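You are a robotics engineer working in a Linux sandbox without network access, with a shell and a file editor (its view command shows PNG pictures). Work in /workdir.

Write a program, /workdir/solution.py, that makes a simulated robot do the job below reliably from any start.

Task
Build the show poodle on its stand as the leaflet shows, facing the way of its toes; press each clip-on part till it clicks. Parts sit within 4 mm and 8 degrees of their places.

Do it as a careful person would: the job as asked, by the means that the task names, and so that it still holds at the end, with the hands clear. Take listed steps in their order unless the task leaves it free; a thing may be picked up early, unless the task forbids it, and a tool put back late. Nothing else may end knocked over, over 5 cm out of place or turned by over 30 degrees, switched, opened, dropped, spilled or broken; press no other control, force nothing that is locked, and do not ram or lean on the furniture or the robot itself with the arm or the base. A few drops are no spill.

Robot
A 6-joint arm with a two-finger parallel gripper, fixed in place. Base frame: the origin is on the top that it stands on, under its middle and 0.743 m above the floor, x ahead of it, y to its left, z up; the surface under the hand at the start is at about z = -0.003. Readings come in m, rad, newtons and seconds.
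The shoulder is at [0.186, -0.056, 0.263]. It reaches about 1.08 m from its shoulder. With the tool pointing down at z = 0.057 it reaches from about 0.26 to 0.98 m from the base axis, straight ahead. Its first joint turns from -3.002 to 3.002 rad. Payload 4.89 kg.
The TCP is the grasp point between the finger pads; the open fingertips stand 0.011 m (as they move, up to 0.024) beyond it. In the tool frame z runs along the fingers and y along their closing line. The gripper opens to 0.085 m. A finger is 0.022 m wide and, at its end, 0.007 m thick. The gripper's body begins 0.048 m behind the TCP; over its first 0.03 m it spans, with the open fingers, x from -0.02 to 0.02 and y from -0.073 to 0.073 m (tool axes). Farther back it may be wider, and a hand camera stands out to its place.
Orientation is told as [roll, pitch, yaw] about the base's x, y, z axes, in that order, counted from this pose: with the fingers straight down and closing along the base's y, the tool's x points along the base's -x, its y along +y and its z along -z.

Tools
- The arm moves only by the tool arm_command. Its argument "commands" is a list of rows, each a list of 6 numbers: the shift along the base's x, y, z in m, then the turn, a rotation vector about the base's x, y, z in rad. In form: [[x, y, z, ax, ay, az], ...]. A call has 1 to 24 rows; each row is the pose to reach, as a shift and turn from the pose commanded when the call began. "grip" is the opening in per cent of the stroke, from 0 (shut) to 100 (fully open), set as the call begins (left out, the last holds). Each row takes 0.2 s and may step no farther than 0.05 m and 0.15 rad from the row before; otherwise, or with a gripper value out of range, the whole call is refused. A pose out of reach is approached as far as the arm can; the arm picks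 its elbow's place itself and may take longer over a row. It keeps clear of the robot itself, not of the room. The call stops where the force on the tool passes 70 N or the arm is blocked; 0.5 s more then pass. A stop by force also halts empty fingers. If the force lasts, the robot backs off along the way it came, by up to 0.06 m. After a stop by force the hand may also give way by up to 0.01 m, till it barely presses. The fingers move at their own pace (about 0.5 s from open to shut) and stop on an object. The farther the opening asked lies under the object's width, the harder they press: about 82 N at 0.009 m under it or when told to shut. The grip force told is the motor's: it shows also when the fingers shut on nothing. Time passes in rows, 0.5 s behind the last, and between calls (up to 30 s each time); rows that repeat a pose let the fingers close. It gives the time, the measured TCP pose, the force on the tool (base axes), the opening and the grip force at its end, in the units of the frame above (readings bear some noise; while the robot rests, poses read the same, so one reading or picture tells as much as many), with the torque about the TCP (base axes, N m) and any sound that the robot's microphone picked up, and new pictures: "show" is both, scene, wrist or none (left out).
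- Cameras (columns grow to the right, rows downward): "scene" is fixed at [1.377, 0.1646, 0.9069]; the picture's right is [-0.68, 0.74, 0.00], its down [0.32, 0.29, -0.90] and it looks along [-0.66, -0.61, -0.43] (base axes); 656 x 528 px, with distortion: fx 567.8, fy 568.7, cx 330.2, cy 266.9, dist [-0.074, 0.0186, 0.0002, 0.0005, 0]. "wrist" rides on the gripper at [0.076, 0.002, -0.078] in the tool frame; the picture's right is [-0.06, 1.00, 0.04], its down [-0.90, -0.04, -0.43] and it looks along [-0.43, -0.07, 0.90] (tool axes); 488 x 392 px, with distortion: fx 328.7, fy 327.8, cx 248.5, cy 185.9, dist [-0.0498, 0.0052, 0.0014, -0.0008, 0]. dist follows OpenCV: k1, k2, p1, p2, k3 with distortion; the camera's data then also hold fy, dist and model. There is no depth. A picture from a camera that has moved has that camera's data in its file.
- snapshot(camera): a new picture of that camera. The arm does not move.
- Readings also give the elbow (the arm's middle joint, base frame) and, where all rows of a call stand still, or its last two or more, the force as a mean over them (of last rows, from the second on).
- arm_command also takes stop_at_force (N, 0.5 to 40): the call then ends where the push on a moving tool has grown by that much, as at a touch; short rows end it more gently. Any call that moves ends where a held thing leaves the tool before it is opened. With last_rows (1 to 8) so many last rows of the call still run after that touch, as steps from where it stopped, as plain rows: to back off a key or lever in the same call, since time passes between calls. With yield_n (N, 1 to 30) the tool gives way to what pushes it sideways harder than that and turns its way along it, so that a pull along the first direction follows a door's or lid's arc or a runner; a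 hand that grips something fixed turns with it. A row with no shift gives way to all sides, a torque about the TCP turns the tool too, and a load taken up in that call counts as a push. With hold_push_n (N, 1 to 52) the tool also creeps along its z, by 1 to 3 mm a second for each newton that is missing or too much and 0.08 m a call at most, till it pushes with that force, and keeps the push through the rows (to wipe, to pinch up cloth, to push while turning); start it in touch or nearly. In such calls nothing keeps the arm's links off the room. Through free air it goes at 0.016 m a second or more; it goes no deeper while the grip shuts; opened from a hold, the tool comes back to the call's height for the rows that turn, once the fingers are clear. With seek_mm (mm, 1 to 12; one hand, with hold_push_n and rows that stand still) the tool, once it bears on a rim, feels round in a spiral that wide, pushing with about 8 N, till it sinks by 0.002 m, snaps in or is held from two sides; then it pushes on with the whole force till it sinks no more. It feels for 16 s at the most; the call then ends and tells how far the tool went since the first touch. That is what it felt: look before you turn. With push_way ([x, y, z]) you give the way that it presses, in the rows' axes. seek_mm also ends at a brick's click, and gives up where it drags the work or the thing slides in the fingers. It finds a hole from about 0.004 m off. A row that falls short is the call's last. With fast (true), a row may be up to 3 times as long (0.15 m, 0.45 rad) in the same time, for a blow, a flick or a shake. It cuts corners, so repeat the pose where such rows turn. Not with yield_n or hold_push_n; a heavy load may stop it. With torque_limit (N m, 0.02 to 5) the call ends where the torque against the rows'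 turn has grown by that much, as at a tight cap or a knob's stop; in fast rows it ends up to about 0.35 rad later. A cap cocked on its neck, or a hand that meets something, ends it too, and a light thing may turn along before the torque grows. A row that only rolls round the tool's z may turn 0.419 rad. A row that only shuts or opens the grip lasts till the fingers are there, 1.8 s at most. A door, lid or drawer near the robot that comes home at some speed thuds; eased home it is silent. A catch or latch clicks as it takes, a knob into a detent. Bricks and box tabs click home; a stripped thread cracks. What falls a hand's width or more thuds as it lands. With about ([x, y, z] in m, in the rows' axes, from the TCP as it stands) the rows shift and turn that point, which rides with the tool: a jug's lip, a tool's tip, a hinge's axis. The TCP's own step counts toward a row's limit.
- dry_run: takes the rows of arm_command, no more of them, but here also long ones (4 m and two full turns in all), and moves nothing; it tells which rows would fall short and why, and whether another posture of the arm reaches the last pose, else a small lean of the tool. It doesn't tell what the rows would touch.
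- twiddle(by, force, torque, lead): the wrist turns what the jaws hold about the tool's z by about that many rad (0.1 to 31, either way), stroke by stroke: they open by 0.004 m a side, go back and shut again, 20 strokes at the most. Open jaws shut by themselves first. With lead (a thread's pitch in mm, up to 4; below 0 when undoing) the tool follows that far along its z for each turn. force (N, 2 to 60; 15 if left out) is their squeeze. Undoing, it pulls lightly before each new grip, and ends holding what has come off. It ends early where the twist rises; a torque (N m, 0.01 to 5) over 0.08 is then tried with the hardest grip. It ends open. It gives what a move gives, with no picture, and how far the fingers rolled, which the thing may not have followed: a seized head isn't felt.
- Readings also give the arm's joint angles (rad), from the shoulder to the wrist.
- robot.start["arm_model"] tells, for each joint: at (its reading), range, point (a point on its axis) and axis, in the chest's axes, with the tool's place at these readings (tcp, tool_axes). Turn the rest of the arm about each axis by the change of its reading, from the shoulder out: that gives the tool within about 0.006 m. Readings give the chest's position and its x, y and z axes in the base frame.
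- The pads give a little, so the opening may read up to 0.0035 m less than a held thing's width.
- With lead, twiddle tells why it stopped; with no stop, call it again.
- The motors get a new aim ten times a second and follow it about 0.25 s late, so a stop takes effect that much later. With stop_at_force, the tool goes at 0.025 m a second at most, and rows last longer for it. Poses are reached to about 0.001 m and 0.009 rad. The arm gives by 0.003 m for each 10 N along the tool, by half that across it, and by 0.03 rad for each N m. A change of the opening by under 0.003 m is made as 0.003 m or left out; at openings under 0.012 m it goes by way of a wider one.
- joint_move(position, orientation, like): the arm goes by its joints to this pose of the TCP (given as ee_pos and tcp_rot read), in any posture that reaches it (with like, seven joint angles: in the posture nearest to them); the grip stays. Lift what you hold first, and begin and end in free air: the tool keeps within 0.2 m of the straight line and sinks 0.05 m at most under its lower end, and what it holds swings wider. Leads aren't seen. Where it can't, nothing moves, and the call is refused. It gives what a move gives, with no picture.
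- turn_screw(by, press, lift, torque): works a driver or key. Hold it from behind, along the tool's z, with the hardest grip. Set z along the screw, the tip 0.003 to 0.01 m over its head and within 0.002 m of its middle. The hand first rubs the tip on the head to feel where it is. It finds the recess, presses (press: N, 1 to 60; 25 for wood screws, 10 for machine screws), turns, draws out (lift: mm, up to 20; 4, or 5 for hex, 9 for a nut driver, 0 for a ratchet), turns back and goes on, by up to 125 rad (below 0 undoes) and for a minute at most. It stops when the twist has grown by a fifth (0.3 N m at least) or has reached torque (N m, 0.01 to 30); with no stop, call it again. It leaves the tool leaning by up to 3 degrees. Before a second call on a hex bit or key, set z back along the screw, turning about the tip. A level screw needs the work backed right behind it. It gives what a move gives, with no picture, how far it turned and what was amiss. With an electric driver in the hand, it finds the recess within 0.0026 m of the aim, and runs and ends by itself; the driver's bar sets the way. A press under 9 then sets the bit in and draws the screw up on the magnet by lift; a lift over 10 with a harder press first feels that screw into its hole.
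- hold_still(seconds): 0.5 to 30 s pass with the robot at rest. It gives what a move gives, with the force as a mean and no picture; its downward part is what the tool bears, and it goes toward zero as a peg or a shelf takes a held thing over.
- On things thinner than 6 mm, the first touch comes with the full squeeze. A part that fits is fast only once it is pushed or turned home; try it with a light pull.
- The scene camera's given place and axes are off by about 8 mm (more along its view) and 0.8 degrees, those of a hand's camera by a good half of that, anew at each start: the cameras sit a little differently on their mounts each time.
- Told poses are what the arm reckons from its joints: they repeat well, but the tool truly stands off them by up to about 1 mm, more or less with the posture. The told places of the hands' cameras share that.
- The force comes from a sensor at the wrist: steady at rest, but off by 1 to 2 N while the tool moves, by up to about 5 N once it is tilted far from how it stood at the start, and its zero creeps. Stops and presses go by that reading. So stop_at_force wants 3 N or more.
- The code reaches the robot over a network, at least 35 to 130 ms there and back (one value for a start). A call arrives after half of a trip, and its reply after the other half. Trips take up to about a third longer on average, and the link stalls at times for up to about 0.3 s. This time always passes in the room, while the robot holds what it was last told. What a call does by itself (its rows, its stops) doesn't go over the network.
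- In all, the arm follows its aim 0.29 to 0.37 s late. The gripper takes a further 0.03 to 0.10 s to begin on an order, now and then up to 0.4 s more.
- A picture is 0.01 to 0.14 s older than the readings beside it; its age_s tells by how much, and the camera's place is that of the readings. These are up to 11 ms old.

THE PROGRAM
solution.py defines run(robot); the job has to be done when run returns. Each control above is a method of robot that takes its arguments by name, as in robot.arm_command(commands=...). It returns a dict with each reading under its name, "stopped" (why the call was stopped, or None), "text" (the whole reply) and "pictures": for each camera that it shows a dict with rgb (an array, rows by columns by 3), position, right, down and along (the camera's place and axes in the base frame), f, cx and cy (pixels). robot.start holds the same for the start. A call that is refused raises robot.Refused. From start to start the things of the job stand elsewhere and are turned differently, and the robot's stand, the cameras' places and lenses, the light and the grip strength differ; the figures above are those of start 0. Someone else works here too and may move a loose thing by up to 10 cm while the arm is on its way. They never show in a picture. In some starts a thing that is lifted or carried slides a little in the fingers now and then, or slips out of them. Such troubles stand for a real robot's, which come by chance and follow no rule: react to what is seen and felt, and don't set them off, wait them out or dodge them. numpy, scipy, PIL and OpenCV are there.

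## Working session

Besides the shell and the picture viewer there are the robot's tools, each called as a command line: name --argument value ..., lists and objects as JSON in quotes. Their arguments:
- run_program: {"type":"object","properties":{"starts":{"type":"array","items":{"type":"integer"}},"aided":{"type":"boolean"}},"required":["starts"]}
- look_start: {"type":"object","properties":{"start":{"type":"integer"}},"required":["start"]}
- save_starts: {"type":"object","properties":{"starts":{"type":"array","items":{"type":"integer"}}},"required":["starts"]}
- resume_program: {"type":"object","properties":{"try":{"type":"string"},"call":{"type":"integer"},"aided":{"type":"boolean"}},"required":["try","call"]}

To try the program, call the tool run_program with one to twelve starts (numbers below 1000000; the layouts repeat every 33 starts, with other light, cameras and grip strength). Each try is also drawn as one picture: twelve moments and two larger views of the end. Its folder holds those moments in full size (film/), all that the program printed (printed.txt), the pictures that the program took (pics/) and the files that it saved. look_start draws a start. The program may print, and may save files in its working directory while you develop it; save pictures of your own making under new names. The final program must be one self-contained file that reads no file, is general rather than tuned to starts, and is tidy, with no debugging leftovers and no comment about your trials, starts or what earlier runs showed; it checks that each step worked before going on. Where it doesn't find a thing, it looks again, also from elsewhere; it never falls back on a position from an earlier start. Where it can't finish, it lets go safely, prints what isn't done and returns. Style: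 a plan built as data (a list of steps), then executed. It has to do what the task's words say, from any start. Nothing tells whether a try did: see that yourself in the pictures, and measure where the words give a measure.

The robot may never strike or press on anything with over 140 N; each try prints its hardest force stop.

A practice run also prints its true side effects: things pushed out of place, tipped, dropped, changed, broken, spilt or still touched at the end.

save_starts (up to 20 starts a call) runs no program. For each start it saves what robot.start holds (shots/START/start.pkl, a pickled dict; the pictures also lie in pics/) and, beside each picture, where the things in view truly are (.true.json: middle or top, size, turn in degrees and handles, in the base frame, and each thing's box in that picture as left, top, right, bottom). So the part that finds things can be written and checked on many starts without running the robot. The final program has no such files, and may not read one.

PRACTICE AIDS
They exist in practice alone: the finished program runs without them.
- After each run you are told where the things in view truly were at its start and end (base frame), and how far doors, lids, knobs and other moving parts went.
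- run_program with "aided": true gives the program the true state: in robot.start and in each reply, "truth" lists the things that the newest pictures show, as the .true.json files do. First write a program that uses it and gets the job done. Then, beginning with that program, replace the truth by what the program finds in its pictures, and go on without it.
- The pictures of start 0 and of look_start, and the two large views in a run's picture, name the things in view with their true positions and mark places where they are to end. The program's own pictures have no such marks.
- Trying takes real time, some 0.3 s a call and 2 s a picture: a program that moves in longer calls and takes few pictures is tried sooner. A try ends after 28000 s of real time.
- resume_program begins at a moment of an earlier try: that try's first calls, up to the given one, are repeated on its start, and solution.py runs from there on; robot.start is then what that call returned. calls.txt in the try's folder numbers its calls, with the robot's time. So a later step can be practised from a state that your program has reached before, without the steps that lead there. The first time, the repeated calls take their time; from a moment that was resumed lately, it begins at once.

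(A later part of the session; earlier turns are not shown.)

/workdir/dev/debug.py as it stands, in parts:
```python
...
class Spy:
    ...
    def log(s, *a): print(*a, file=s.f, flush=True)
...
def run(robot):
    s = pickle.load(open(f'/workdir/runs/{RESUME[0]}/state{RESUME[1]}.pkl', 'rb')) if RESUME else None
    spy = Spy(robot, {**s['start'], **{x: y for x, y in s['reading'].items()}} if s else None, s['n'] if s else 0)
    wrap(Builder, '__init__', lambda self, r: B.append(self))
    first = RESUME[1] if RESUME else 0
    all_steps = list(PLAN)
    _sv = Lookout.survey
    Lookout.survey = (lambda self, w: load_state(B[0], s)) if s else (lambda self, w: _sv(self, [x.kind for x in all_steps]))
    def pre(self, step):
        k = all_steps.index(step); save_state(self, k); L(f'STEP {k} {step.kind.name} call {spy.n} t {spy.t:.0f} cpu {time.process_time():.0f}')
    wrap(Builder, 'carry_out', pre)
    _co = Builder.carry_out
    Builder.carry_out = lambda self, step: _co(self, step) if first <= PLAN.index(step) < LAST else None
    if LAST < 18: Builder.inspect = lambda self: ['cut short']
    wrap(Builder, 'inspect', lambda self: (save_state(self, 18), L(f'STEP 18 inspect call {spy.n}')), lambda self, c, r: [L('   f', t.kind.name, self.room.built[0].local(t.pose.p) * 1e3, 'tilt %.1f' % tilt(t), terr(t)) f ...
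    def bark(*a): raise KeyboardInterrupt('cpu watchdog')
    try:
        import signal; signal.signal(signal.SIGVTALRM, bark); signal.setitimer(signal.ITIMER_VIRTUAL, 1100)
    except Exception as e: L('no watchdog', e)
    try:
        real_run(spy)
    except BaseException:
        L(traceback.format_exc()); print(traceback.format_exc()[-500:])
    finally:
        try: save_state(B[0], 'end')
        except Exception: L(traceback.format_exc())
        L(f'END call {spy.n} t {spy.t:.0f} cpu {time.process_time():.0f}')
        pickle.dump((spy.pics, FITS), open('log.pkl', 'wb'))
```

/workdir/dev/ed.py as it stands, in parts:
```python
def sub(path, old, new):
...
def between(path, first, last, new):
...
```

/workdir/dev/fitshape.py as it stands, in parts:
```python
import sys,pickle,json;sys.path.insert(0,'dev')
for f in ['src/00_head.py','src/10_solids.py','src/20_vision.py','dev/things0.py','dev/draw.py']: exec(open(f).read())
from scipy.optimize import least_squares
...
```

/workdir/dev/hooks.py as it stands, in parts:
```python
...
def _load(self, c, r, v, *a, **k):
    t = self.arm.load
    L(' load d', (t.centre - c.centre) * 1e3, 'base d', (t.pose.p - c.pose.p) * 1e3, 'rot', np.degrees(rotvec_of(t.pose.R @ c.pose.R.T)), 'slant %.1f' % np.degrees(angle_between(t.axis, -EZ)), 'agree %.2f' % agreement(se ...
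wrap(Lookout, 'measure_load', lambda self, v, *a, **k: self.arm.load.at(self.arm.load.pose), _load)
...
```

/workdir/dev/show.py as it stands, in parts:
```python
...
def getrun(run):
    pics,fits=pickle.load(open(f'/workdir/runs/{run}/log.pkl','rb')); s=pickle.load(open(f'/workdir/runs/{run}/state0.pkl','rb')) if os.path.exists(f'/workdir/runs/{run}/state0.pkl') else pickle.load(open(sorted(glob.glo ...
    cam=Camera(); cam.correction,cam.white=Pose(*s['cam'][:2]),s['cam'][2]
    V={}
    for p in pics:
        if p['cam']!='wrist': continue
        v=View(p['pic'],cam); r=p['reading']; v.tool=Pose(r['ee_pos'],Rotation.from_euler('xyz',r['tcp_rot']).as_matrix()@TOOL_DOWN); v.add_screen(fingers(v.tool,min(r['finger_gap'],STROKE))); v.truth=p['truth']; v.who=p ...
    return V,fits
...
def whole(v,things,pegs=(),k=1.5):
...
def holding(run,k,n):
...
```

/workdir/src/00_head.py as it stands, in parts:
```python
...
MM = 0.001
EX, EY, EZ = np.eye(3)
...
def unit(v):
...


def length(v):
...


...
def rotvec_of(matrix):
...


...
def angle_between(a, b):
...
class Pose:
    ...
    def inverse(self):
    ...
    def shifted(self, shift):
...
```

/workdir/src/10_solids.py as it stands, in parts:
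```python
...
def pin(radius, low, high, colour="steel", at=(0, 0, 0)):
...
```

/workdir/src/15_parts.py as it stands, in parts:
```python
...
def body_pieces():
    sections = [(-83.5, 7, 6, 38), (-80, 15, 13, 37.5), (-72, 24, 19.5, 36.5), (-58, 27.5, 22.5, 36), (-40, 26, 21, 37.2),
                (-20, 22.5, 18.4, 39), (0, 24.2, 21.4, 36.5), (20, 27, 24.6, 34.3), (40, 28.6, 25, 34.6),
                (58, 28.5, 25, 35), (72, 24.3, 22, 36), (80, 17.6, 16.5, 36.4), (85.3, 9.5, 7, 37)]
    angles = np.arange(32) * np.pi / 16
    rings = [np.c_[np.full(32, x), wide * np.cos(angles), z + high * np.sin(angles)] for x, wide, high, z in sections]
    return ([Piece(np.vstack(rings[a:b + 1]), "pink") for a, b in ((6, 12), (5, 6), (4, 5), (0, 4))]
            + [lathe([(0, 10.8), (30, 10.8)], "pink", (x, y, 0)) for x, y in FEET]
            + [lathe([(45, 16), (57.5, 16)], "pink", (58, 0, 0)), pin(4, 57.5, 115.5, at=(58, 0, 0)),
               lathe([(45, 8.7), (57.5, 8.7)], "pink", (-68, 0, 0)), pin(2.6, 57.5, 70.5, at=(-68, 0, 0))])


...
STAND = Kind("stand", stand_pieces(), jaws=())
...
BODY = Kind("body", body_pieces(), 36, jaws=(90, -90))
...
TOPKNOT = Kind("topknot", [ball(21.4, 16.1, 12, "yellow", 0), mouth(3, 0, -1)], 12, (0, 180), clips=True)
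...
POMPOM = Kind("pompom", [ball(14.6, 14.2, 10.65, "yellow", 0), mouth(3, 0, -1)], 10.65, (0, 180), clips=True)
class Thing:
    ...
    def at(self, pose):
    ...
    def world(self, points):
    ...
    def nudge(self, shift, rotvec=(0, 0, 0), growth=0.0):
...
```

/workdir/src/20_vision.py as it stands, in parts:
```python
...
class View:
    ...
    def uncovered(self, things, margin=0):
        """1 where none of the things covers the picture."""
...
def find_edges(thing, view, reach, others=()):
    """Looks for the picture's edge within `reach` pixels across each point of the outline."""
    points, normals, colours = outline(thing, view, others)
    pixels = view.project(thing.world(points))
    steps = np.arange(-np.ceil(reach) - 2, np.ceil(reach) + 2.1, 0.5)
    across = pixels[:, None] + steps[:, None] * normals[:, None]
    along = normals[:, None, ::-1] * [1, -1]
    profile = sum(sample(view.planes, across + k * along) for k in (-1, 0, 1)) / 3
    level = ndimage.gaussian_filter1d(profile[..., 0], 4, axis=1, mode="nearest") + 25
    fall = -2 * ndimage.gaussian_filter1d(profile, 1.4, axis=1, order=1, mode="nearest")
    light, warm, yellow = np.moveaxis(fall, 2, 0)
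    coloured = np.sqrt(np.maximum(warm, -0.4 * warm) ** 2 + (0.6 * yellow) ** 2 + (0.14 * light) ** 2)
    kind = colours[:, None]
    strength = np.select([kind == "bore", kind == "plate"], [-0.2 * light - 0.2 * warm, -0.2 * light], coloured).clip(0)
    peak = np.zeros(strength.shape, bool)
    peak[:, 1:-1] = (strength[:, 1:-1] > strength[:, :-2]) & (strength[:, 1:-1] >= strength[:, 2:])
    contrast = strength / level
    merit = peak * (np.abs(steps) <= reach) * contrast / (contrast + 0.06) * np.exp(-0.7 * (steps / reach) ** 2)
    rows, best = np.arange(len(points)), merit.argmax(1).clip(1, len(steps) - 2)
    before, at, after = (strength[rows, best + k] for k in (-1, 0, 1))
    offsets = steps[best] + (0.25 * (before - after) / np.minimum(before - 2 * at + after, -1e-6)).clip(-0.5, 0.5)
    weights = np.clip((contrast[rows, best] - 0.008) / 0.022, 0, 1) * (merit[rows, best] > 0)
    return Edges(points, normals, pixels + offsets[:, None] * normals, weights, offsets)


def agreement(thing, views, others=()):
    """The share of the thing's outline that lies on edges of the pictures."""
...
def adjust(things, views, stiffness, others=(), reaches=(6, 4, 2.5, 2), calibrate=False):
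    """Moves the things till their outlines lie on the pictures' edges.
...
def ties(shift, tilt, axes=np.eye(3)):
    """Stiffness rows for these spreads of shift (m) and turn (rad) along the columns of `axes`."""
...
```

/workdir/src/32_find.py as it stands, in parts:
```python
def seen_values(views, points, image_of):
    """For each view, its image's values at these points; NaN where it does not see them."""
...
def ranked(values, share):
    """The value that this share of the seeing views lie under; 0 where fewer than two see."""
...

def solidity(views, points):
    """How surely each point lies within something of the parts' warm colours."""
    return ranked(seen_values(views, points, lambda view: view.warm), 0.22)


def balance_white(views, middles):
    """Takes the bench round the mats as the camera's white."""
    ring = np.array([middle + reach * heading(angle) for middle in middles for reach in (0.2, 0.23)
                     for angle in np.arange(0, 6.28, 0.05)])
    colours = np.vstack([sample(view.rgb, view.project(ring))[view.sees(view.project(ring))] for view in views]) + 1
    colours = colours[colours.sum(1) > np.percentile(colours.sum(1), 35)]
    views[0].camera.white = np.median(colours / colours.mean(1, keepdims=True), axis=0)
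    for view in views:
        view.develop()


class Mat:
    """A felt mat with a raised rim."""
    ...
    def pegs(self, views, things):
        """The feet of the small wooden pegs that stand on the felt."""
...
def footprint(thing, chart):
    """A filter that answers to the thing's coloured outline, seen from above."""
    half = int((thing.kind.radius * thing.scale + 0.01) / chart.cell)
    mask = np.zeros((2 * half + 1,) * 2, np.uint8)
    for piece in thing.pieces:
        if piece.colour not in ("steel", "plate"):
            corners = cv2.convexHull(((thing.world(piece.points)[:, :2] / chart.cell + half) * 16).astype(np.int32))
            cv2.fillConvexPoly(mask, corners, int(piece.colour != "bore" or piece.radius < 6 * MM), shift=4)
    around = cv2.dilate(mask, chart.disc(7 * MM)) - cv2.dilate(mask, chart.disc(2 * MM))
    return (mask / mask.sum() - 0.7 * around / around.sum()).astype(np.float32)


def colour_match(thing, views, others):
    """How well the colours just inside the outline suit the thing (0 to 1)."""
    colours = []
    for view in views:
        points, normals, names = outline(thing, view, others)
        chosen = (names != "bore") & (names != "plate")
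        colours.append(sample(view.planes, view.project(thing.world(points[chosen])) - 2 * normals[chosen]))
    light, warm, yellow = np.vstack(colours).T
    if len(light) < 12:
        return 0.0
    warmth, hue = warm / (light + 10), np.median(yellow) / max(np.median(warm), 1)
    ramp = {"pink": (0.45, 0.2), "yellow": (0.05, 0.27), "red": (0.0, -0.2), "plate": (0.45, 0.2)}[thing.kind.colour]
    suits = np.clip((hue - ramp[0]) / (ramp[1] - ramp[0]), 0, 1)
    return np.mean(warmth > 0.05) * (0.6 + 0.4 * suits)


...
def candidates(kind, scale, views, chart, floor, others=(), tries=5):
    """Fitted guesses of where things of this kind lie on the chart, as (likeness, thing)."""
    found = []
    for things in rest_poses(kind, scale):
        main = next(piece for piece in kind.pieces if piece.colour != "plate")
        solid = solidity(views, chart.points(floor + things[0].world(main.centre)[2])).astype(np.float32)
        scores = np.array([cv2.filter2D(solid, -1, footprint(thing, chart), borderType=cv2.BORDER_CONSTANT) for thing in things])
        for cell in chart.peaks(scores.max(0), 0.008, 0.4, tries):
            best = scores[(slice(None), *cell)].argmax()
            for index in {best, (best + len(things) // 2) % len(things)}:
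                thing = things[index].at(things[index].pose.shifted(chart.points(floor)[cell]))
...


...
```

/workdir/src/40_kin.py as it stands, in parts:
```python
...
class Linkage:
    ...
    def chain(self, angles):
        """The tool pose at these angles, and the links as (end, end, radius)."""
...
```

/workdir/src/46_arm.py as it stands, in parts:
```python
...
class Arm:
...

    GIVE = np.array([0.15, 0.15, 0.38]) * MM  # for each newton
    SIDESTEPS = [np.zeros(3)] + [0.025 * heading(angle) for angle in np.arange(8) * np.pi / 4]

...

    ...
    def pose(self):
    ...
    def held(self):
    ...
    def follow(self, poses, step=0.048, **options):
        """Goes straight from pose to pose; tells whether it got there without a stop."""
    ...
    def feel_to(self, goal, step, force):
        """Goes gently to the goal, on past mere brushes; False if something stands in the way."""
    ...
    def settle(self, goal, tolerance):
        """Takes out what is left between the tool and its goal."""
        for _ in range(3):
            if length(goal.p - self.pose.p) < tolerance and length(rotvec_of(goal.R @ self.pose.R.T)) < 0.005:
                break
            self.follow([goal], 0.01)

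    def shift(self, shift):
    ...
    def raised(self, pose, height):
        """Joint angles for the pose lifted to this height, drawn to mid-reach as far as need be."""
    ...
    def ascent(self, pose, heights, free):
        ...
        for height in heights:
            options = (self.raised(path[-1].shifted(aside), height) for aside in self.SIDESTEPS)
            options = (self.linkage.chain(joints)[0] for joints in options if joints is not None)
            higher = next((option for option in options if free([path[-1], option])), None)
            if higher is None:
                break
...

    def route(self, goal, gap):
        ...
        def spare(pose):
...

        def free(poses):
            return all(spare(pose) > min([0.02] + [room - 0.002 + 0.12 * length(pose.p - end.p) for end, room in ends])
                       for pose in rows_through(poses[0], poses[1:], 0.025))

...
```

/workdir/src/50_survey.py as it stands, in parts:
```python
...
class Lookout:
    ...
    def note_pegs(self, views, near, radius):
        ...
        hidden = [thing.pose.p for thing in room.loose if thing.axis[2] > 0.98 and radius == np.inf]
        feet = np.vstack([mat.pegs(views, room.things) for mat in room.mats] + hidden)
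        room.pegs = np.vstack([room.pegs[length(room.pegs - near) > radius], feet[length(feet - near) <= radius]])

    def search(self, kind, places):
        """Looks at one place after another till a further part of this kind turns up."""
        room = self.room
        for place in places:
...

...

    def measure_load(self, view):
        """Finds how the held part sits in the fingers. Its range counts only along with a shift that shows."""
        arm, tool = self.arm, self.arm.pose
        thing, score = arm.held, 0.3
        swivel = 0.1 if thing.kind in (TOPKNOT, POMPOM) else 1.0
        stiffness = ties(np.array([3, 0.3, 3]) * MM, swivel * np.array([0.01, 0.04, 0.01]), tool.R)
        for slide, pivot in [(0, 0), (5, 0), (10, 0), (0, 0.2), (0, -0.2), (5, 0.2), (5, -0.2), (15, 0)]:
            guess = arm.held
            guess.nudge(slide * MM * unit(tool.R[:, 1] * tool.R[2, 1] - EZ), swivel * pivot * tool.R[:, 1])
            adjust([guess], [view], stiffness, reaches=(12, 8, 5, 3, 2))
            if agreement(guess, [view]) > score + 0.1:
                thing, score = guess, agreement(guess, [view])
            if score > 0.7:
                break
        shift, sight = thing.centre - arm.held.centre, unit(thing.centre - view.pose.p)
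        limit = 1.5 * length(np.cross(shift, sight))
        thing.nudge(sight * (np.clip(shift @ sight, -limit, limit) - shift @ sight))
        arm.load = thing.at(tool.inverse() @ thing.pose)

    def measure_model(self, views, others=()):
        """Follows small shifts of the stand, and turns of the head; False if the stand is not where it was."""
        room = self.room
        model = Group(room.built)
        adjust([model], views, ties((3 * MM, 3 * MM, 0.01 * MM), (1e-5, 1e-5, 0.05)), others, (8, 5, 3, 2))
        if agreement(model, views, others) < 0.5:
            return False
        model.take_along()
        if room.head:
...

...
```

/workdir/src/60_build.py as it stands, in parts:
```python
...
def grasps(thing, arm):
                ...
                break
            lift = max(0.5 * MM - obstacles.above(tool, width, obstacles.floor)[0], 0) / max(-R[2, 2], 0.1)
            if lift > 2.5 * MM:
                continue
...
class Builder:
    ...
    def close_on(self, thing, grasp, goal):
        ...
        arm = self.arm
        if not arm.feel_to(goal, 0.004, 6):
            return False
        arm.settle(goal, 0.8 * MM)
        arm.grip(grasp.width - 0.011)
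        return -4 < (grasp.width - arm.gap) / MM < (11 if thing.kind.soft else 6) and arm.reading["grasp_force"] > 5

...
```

View /tmp/a.png

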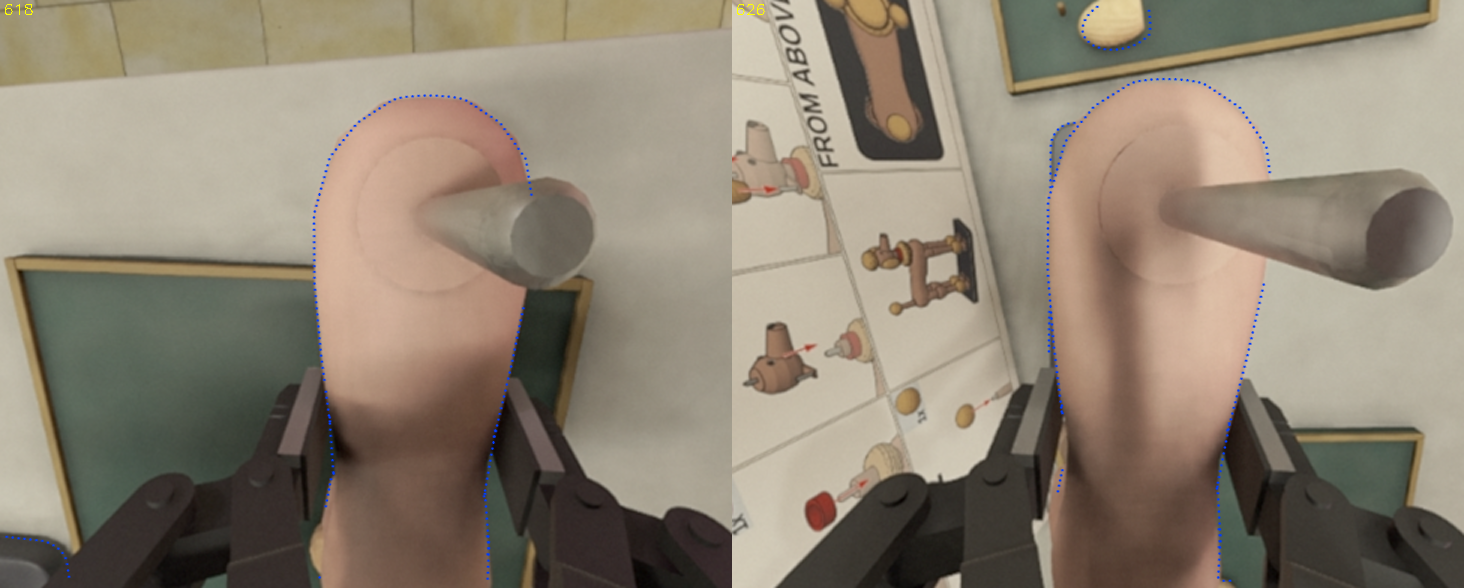

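```bash
cd /workdir && cat src/10_solids.py | sed -n 1,46p; cat > /tmp/e.py <<'E'
exec(open('/workdir/dev/ed.py').read())
# body posts
sub('src/15_parts.py','pin(4, 57.5, 115.5, at=(58, 0, 0))','pin(4, 57.5, 115.5, "post", (58, 0, 0))')
sub('src/15_parts.py','pin(2.6, 57.5, 70.5, at=(-68, 0, 0))','pin(2.6, 57.5, 70.5, "post", (-68, 0, 0))')
sub('src/32_find.py','if piece.colour not in ("steel", "plate"):','if piece.colour not in ("steel", "post", "plate"):')
sub('src/32_find.py','chosen = (names != "bore") & (names != "plate")','chosen = np.isin(names, ("pink", "yellow", "red"))')
sub('src/32_find.py','"yellow": (0.05, 0.27)','"yellow": (-0.08, 0.16)')
sub('src/32_find.py','(0.6 + 0.4 * suits)','(0.78 + 0.22 * suits)')
sub('src/20_vision.py','''    coloured = np.sqrt(np.maximum(warm, -0.4 * warm) ** 2 + (0.6 * yellow) ** 2 + (0.14 * light) ** 2)
    kind = colours[:, None]
''','''    kind = colours[:, None]
    warm = np.where(kind == "post", -warm, warm)
    coloured = np.sqrt(np.maximum(warm, -0.4 * warm) ** 2 + (0.6 * yellow) ** 2 + (0.14 * light) ** 2)
''')
# stand
between('src/32_find.py','def solidity(','def balance_white','''def solidity(views, points, doubters):
    """How surely each point lies within something of the parts' warm colours; this share of the views may deny it."""
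    return ranked(seen_values(views, points, lambda view: view.warm), doubters).astype(np.float32)


''')
sub('src/32_find.py','''things[0].world(main.centre)[2])).astype(np.float32)''','''things[0].world(main.centre)[2]), 0.5 if kind is STAND else 0.22)''')
# ascent
between('src/46_arm.py','''            options = (self.raised(path[-1]''','''            if higher is None''','''            options = ((self.raised(path[-1].shifted(aside), height), berth)
                       for berth in (self.BERTH, 0.01, 0.003) for aside in self.SIDESTEPS)
            options = ((self.linkage.chain(joints)[0], berth) for joints, berth in options if joints is not None)
            higher = next((option for option, berth in options if free([path[-1], option], berth)), None)
''')
sub('src/46_arm.py','''        def free(poses):
            return all(spare(pose) > min([0.02] +''','''        def free(poses, berth=self.BERTH):
            return all(spare(pose) > min([berth] +''')
sub('src/46_arm.py','''    SIDESTEPS =''','''    BERTH = 0.02  # kept from everything on the way
    SIDESTEPS =''')
sub('src/46_arm.py','''        """Takes out what is left between the tool and its goal."""
        for _ in range(3):
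            if length(goal.p - self.pose.p) < tolerance and length(rotvec_of(goal.R @ self.pose.R.T)) < 0.005:
                break
            self.follow([goal], 0.01)
''','''        """Takes out what is left between the tool and its goal; False if it bears on something."""
        idle = self.force
        for _ in range(3):
            if length(goal.p - self.pose.p) < tolerance and length(rotvec_of(goal.R @ self.pose.R.T)) < 0.005:
                break
            self.follow([goal], 0.01)
            if length(self.force - idle) > 3.5:
                return False
        return True
''')
sub('src/60_build.py','''        if not arm.feel_to(goal, 0.004, 6):
            return False
        arm.settle(goal, 0.8 * MM)
''','''        if not (arm.feel_to(goal, 0.004, 6) and arm.settle(goal, 0.8 * MM)):
            return False
''')
sub('src/60_build.py','lift = max(0.5 * MM - obstacles','lift = max(1.2 * MM - obstacles')
sub('src/60_build.py','if lift > 2.5 * MM:','if lift > 3 * MM:')
# pegs
between('src/50_survey.py','''        feet = np.vstack([mat.pegs''','''    def search(''','''        feet = np.vstack([mat.pegs(views, room.things) for mat in room.mats] + hidden)
        shown = seen_values(views, room.pegs + Mat.PEG / 2 * EZ, lambda view: view.uncovered(room.things, 8))
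        kept = (length(room.pegs - near) > radius) | (np.nansum(shown, 0) < 2)
        room.pegs = np.vstack([room.pegs[kept], feet[length(feet - near) <= radius]])

''')
# slips
between('src/50_survey.py','    def measure_load(','    def measure_model(','''    def measure_load(self, view):
        """Finds how the held part sits in the fingers; gives how far it has slid, or infinity if it can't be made out."""
        arm, tool, before = self.arm, self.arm.pose, self.arm.held
        thing, score = None, 0.25
        swivel, roll = 0.1 if before.kind in (TOPKNOT, POMPOM) else 1.0, 0.05 if before.kind is BODY else 0.01
        stiffness = ties(np.array([3, 0.3, 3]) * MM, swivel * np.array([roll, 0.04, 0.01]), tool.R)
        lever = before.world(before.kind.grip * EZ) - before.centre
        stiffness[:3, 3:] = np.cross(lever, stiffness[:3, :3])
        slips = itertools.product((0, 5, 10, 15, -6), (0, 0.2, -0.2, 0.45, -0.45))
        for slide, pivot in sorted(slips, key=lambda slip: abs(slip[0]) + 30 * abs(slip[1])):
            guess = arm.held
            guess.nudge(slide * MM * unit(tool.R[:, 1] * tool.R[2, 1] - EZ), swivel * pivot * tool.R[:, 1])
            adjust([guess], [view], stiffness, reaches=(12, 10, 8, 5, 3, 2))
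            if agreement(guess, [view]) > score + 0.1:
                thing, score = guess, agreement(guess, [view])
            if score > 0.7:
                break
        if thing is None:
            return np.inf
        # One picture hardly tells the range, so a change of it counts only along with a shift that shows.
        shift, sight = thing.centre - before.centre, unit(thing.centre - view.pose.p)
        limit = 1.5 * length(np.cross(shift, sight))
        thing.nudge(sight * (np.clip(shift @ sight, -limit, limit) - shift @ sight))
        arm.load = thing.at(tool.inverse() @ thing.pose)
        return max(length(thing.centre - before.centre), length(thing.pose.p - before.pose.p))

''')
E
python3 /tmp/e.py; cat > /tmp/t.py <<'E'
__name__='x'; exec(open('/workdir/dev/show.py').read())
ims=[]
def replay(run,k,kind):
    V,F=getrun(run); pics,_=pickle.load(open(f'/workdir/runs/{run}/log.pkl','rb'))
    N=[f[0] for f in F if f[1]=='load' and f[2][0]==kind.name]
    b=holding(run,k,N[0]); arm=b.arm
    for n in N[:3]:
        arm.reading=[p for p in pics if p['n']==n][0]['reading']; old=arm.load
        t0=time.time(); s=b.lookout.measure_load(V[n]); u=[u for u in V[n].truth if kind.name in u['name']]
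        print(run,n,'slip %.1f'%(s*1e3),'rot',np.degrees(rotvec_of(arm.load.pose.R@old.pose.R.T)),'agree %.2f'%agreement(arm.held,[V[n]]),'err',(arm.held.centre-u[0]['centre'])*1e3,'tilt %.1f'%np.degrees(angle_between(arm.held.axis,EZ)),u[0]['tilt'],round(time.time()-t0,1))
    ims.append(whole(V[n],[arm.held],k=1))
for s in (4,1,3,7,28,29): replay(f'019_start{s}',8,BODY)
cv2.imwrite('/tmp/a.png',np.vstack([np.hstack(ims[:3]),np.hstack(ims[3:])]))
E
python3 /tmp/t.py
```

```text
# ------------------------------------------------------------------------------------ shapes

class Piece:
    """A convex piece of a shape, given in mm. With `facing` it is the flat mouth of a bore."""

    def __init__(self, points, colour, facing=None):
        self.points = np.asarray(points, float) * MM
        self.colour = colour
        self.facing = facing
        self.centre = (self.points.min(0) + self.points.max(0)) / 2
        self.radius = length(self.points - self.centre).max()

    @cached_property
    def planes(self):
        return np.unique(ConvexHull(self.points).equations.round(6), axis=0)


def lathe(profile, colour, at=(0, 0, 0), axis=EZ, facing=None, sides=32):
    """A turned piece from its (height, radius) pairs."""
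    angles = np.arange(sides) * 2 * np.pi / sides
    rings = [np.c_[r * np.cos(angles), r * np.sin(angles), np.full(sides, z)] for z, r in profile]
    return Piece(np.vstack(rings) @ swing(EZ, axis).T + at, colour, facing)


def ball(radius, half_height, middle, colour, low=-np.inf, high=np.inf, at=(0, 0, 0), rings=11):
    """A spheroid round height `middle`, cut off at the heights `low` and `high`."""
    ends = np.arcsin(np.clip((np.array([low, high]) - middle) / half_height, -0.999, 0.999))
    return lathe([(middle + half_height * np.sin(a), radius * np.cos(a)) for a in np.linspace(*ends, rings)], colour, at)


def pin(radius, low, high, colour="steel", at=(0, 0, 0)):
    return lathe([(low, radius), (high - radius, radius), (high, radius / 2)], colour, at, sides=16)


def mouth(radius, height, side):
    return lathe([(height, radius)], "bore", facing=side * EZ)


def block(xs, ys, zs, colour):
    return Piece(list(itertools.product(xs, ys, zs)), colour)


def joined(pieces):
    return Piece(np.vstack([piece.points for piece in pieces]) / MM, pieces[0].colour)


019_start4 618 slip 0.9 rot [ 1.16 -0.61  0.13] agree 0.71 err [-1.34 -0.41  0.48] tilt 3.8 4 0.0
019_start4 622 slip 4.1 rot [3.57 1.08 1.57] agree 0.74 err [ 0.36 -1.51 -0.09] tilt 4.8 5 0.0
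019_start4 626 slip 0.2 rot [ 0.05 -0.11 -0.08] agree 0.76 err [ 0.01 -1.15  0.07] tilt 5.2 6 0.0
019_start1 606 slip 0.3 rot [ 0.41 -0.15  0.05] agree 0.77 err [-0.79 -0.55 -1.2 ] tilt 0.2 0 0.0
019_start1 610 slip 0.7 rot [-0.01 -0.41 -0.07] agree 0.75 err [-0.33 -0.69 -1.83] tilt 1.0 0 0.0
019_start1 614 slip 0.2 rot [-0.1  -0.04 -0.03] agree 0.76 err [-0.39 -0.35 -1.37] tilt 0.8 1 0.0
019_start3 563 slip 0.2 rot [-0.27 -0.14 -0.04] agree 0.64 err [-0.1  -0.42  0.55] tilt 4.9 4 0.9
019_start3 568 slip 0.5 rot [-0.01  0.08  0.02] agree 0.62 err [-0.69 -0.41  0.97] tilt 0.4 1 0.9
019_start3 571 slip 0.2 rot [-0.09 -0.07 -0.01] agree 0.63 err [-0.81 -0.73  0.97] tilt 0.9 1 0.9
019_start7 598 slip 0.4 rot [ 0.56 -0.27 -0.  ] agree 0.73 err [ 0.43 -0.42 -1.14] tilt 0.2 0 0.0
019_start7 601 slip 0.5 rot [ 0.01 -0.5   0.07] agree 0.67 err [ 0.1  -0.84 -0.2 ] tilt 1.2 1 0.8
019_start7 604 slip 0.3 rot [-0.05 -0.05  0.02] agree 0.66 err [-0.55  0.   -0.62] tilt 0.5 0 0.8
019_start28 511 slip 0.8 rot [ 0.06 -0.8   0.13] agree 0.62 err [ 0.23 -0.22 -0.4 ] tilt 3.4 4 0.9
019_start28 514 slip 0.7 rot [ 0.22  0.05 -0.01] agree 0.67 err [-0.55  0.23 -0.43] tilt 1.0 1 0.9
019_start28 518 slip 0.3 rot [-0.12 -0.14  0.02] agree 0.68 err [-0.3  -0.35 -0.01] tilt 2.2 1 0.9
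019_start29 592 slip 0.5 rot [-0.64  0.18 -0.01] agree 0.74 err [ 0.12 -0.09  0.05] tilt 3.2 4 0.0
019_start29 596 slip 0.6 rot [ 0.14 -0.18 -0.08] agree 0.76 err [-0.05  0.03  0.39] tilt 0.5 1 0.0
019_start29 600 slip 0.5 rot [-0.06 -0.13  0.06] agree 0.75 err [ 0.05 -0.08  0.02] tilt 0.5 2 0.0
```

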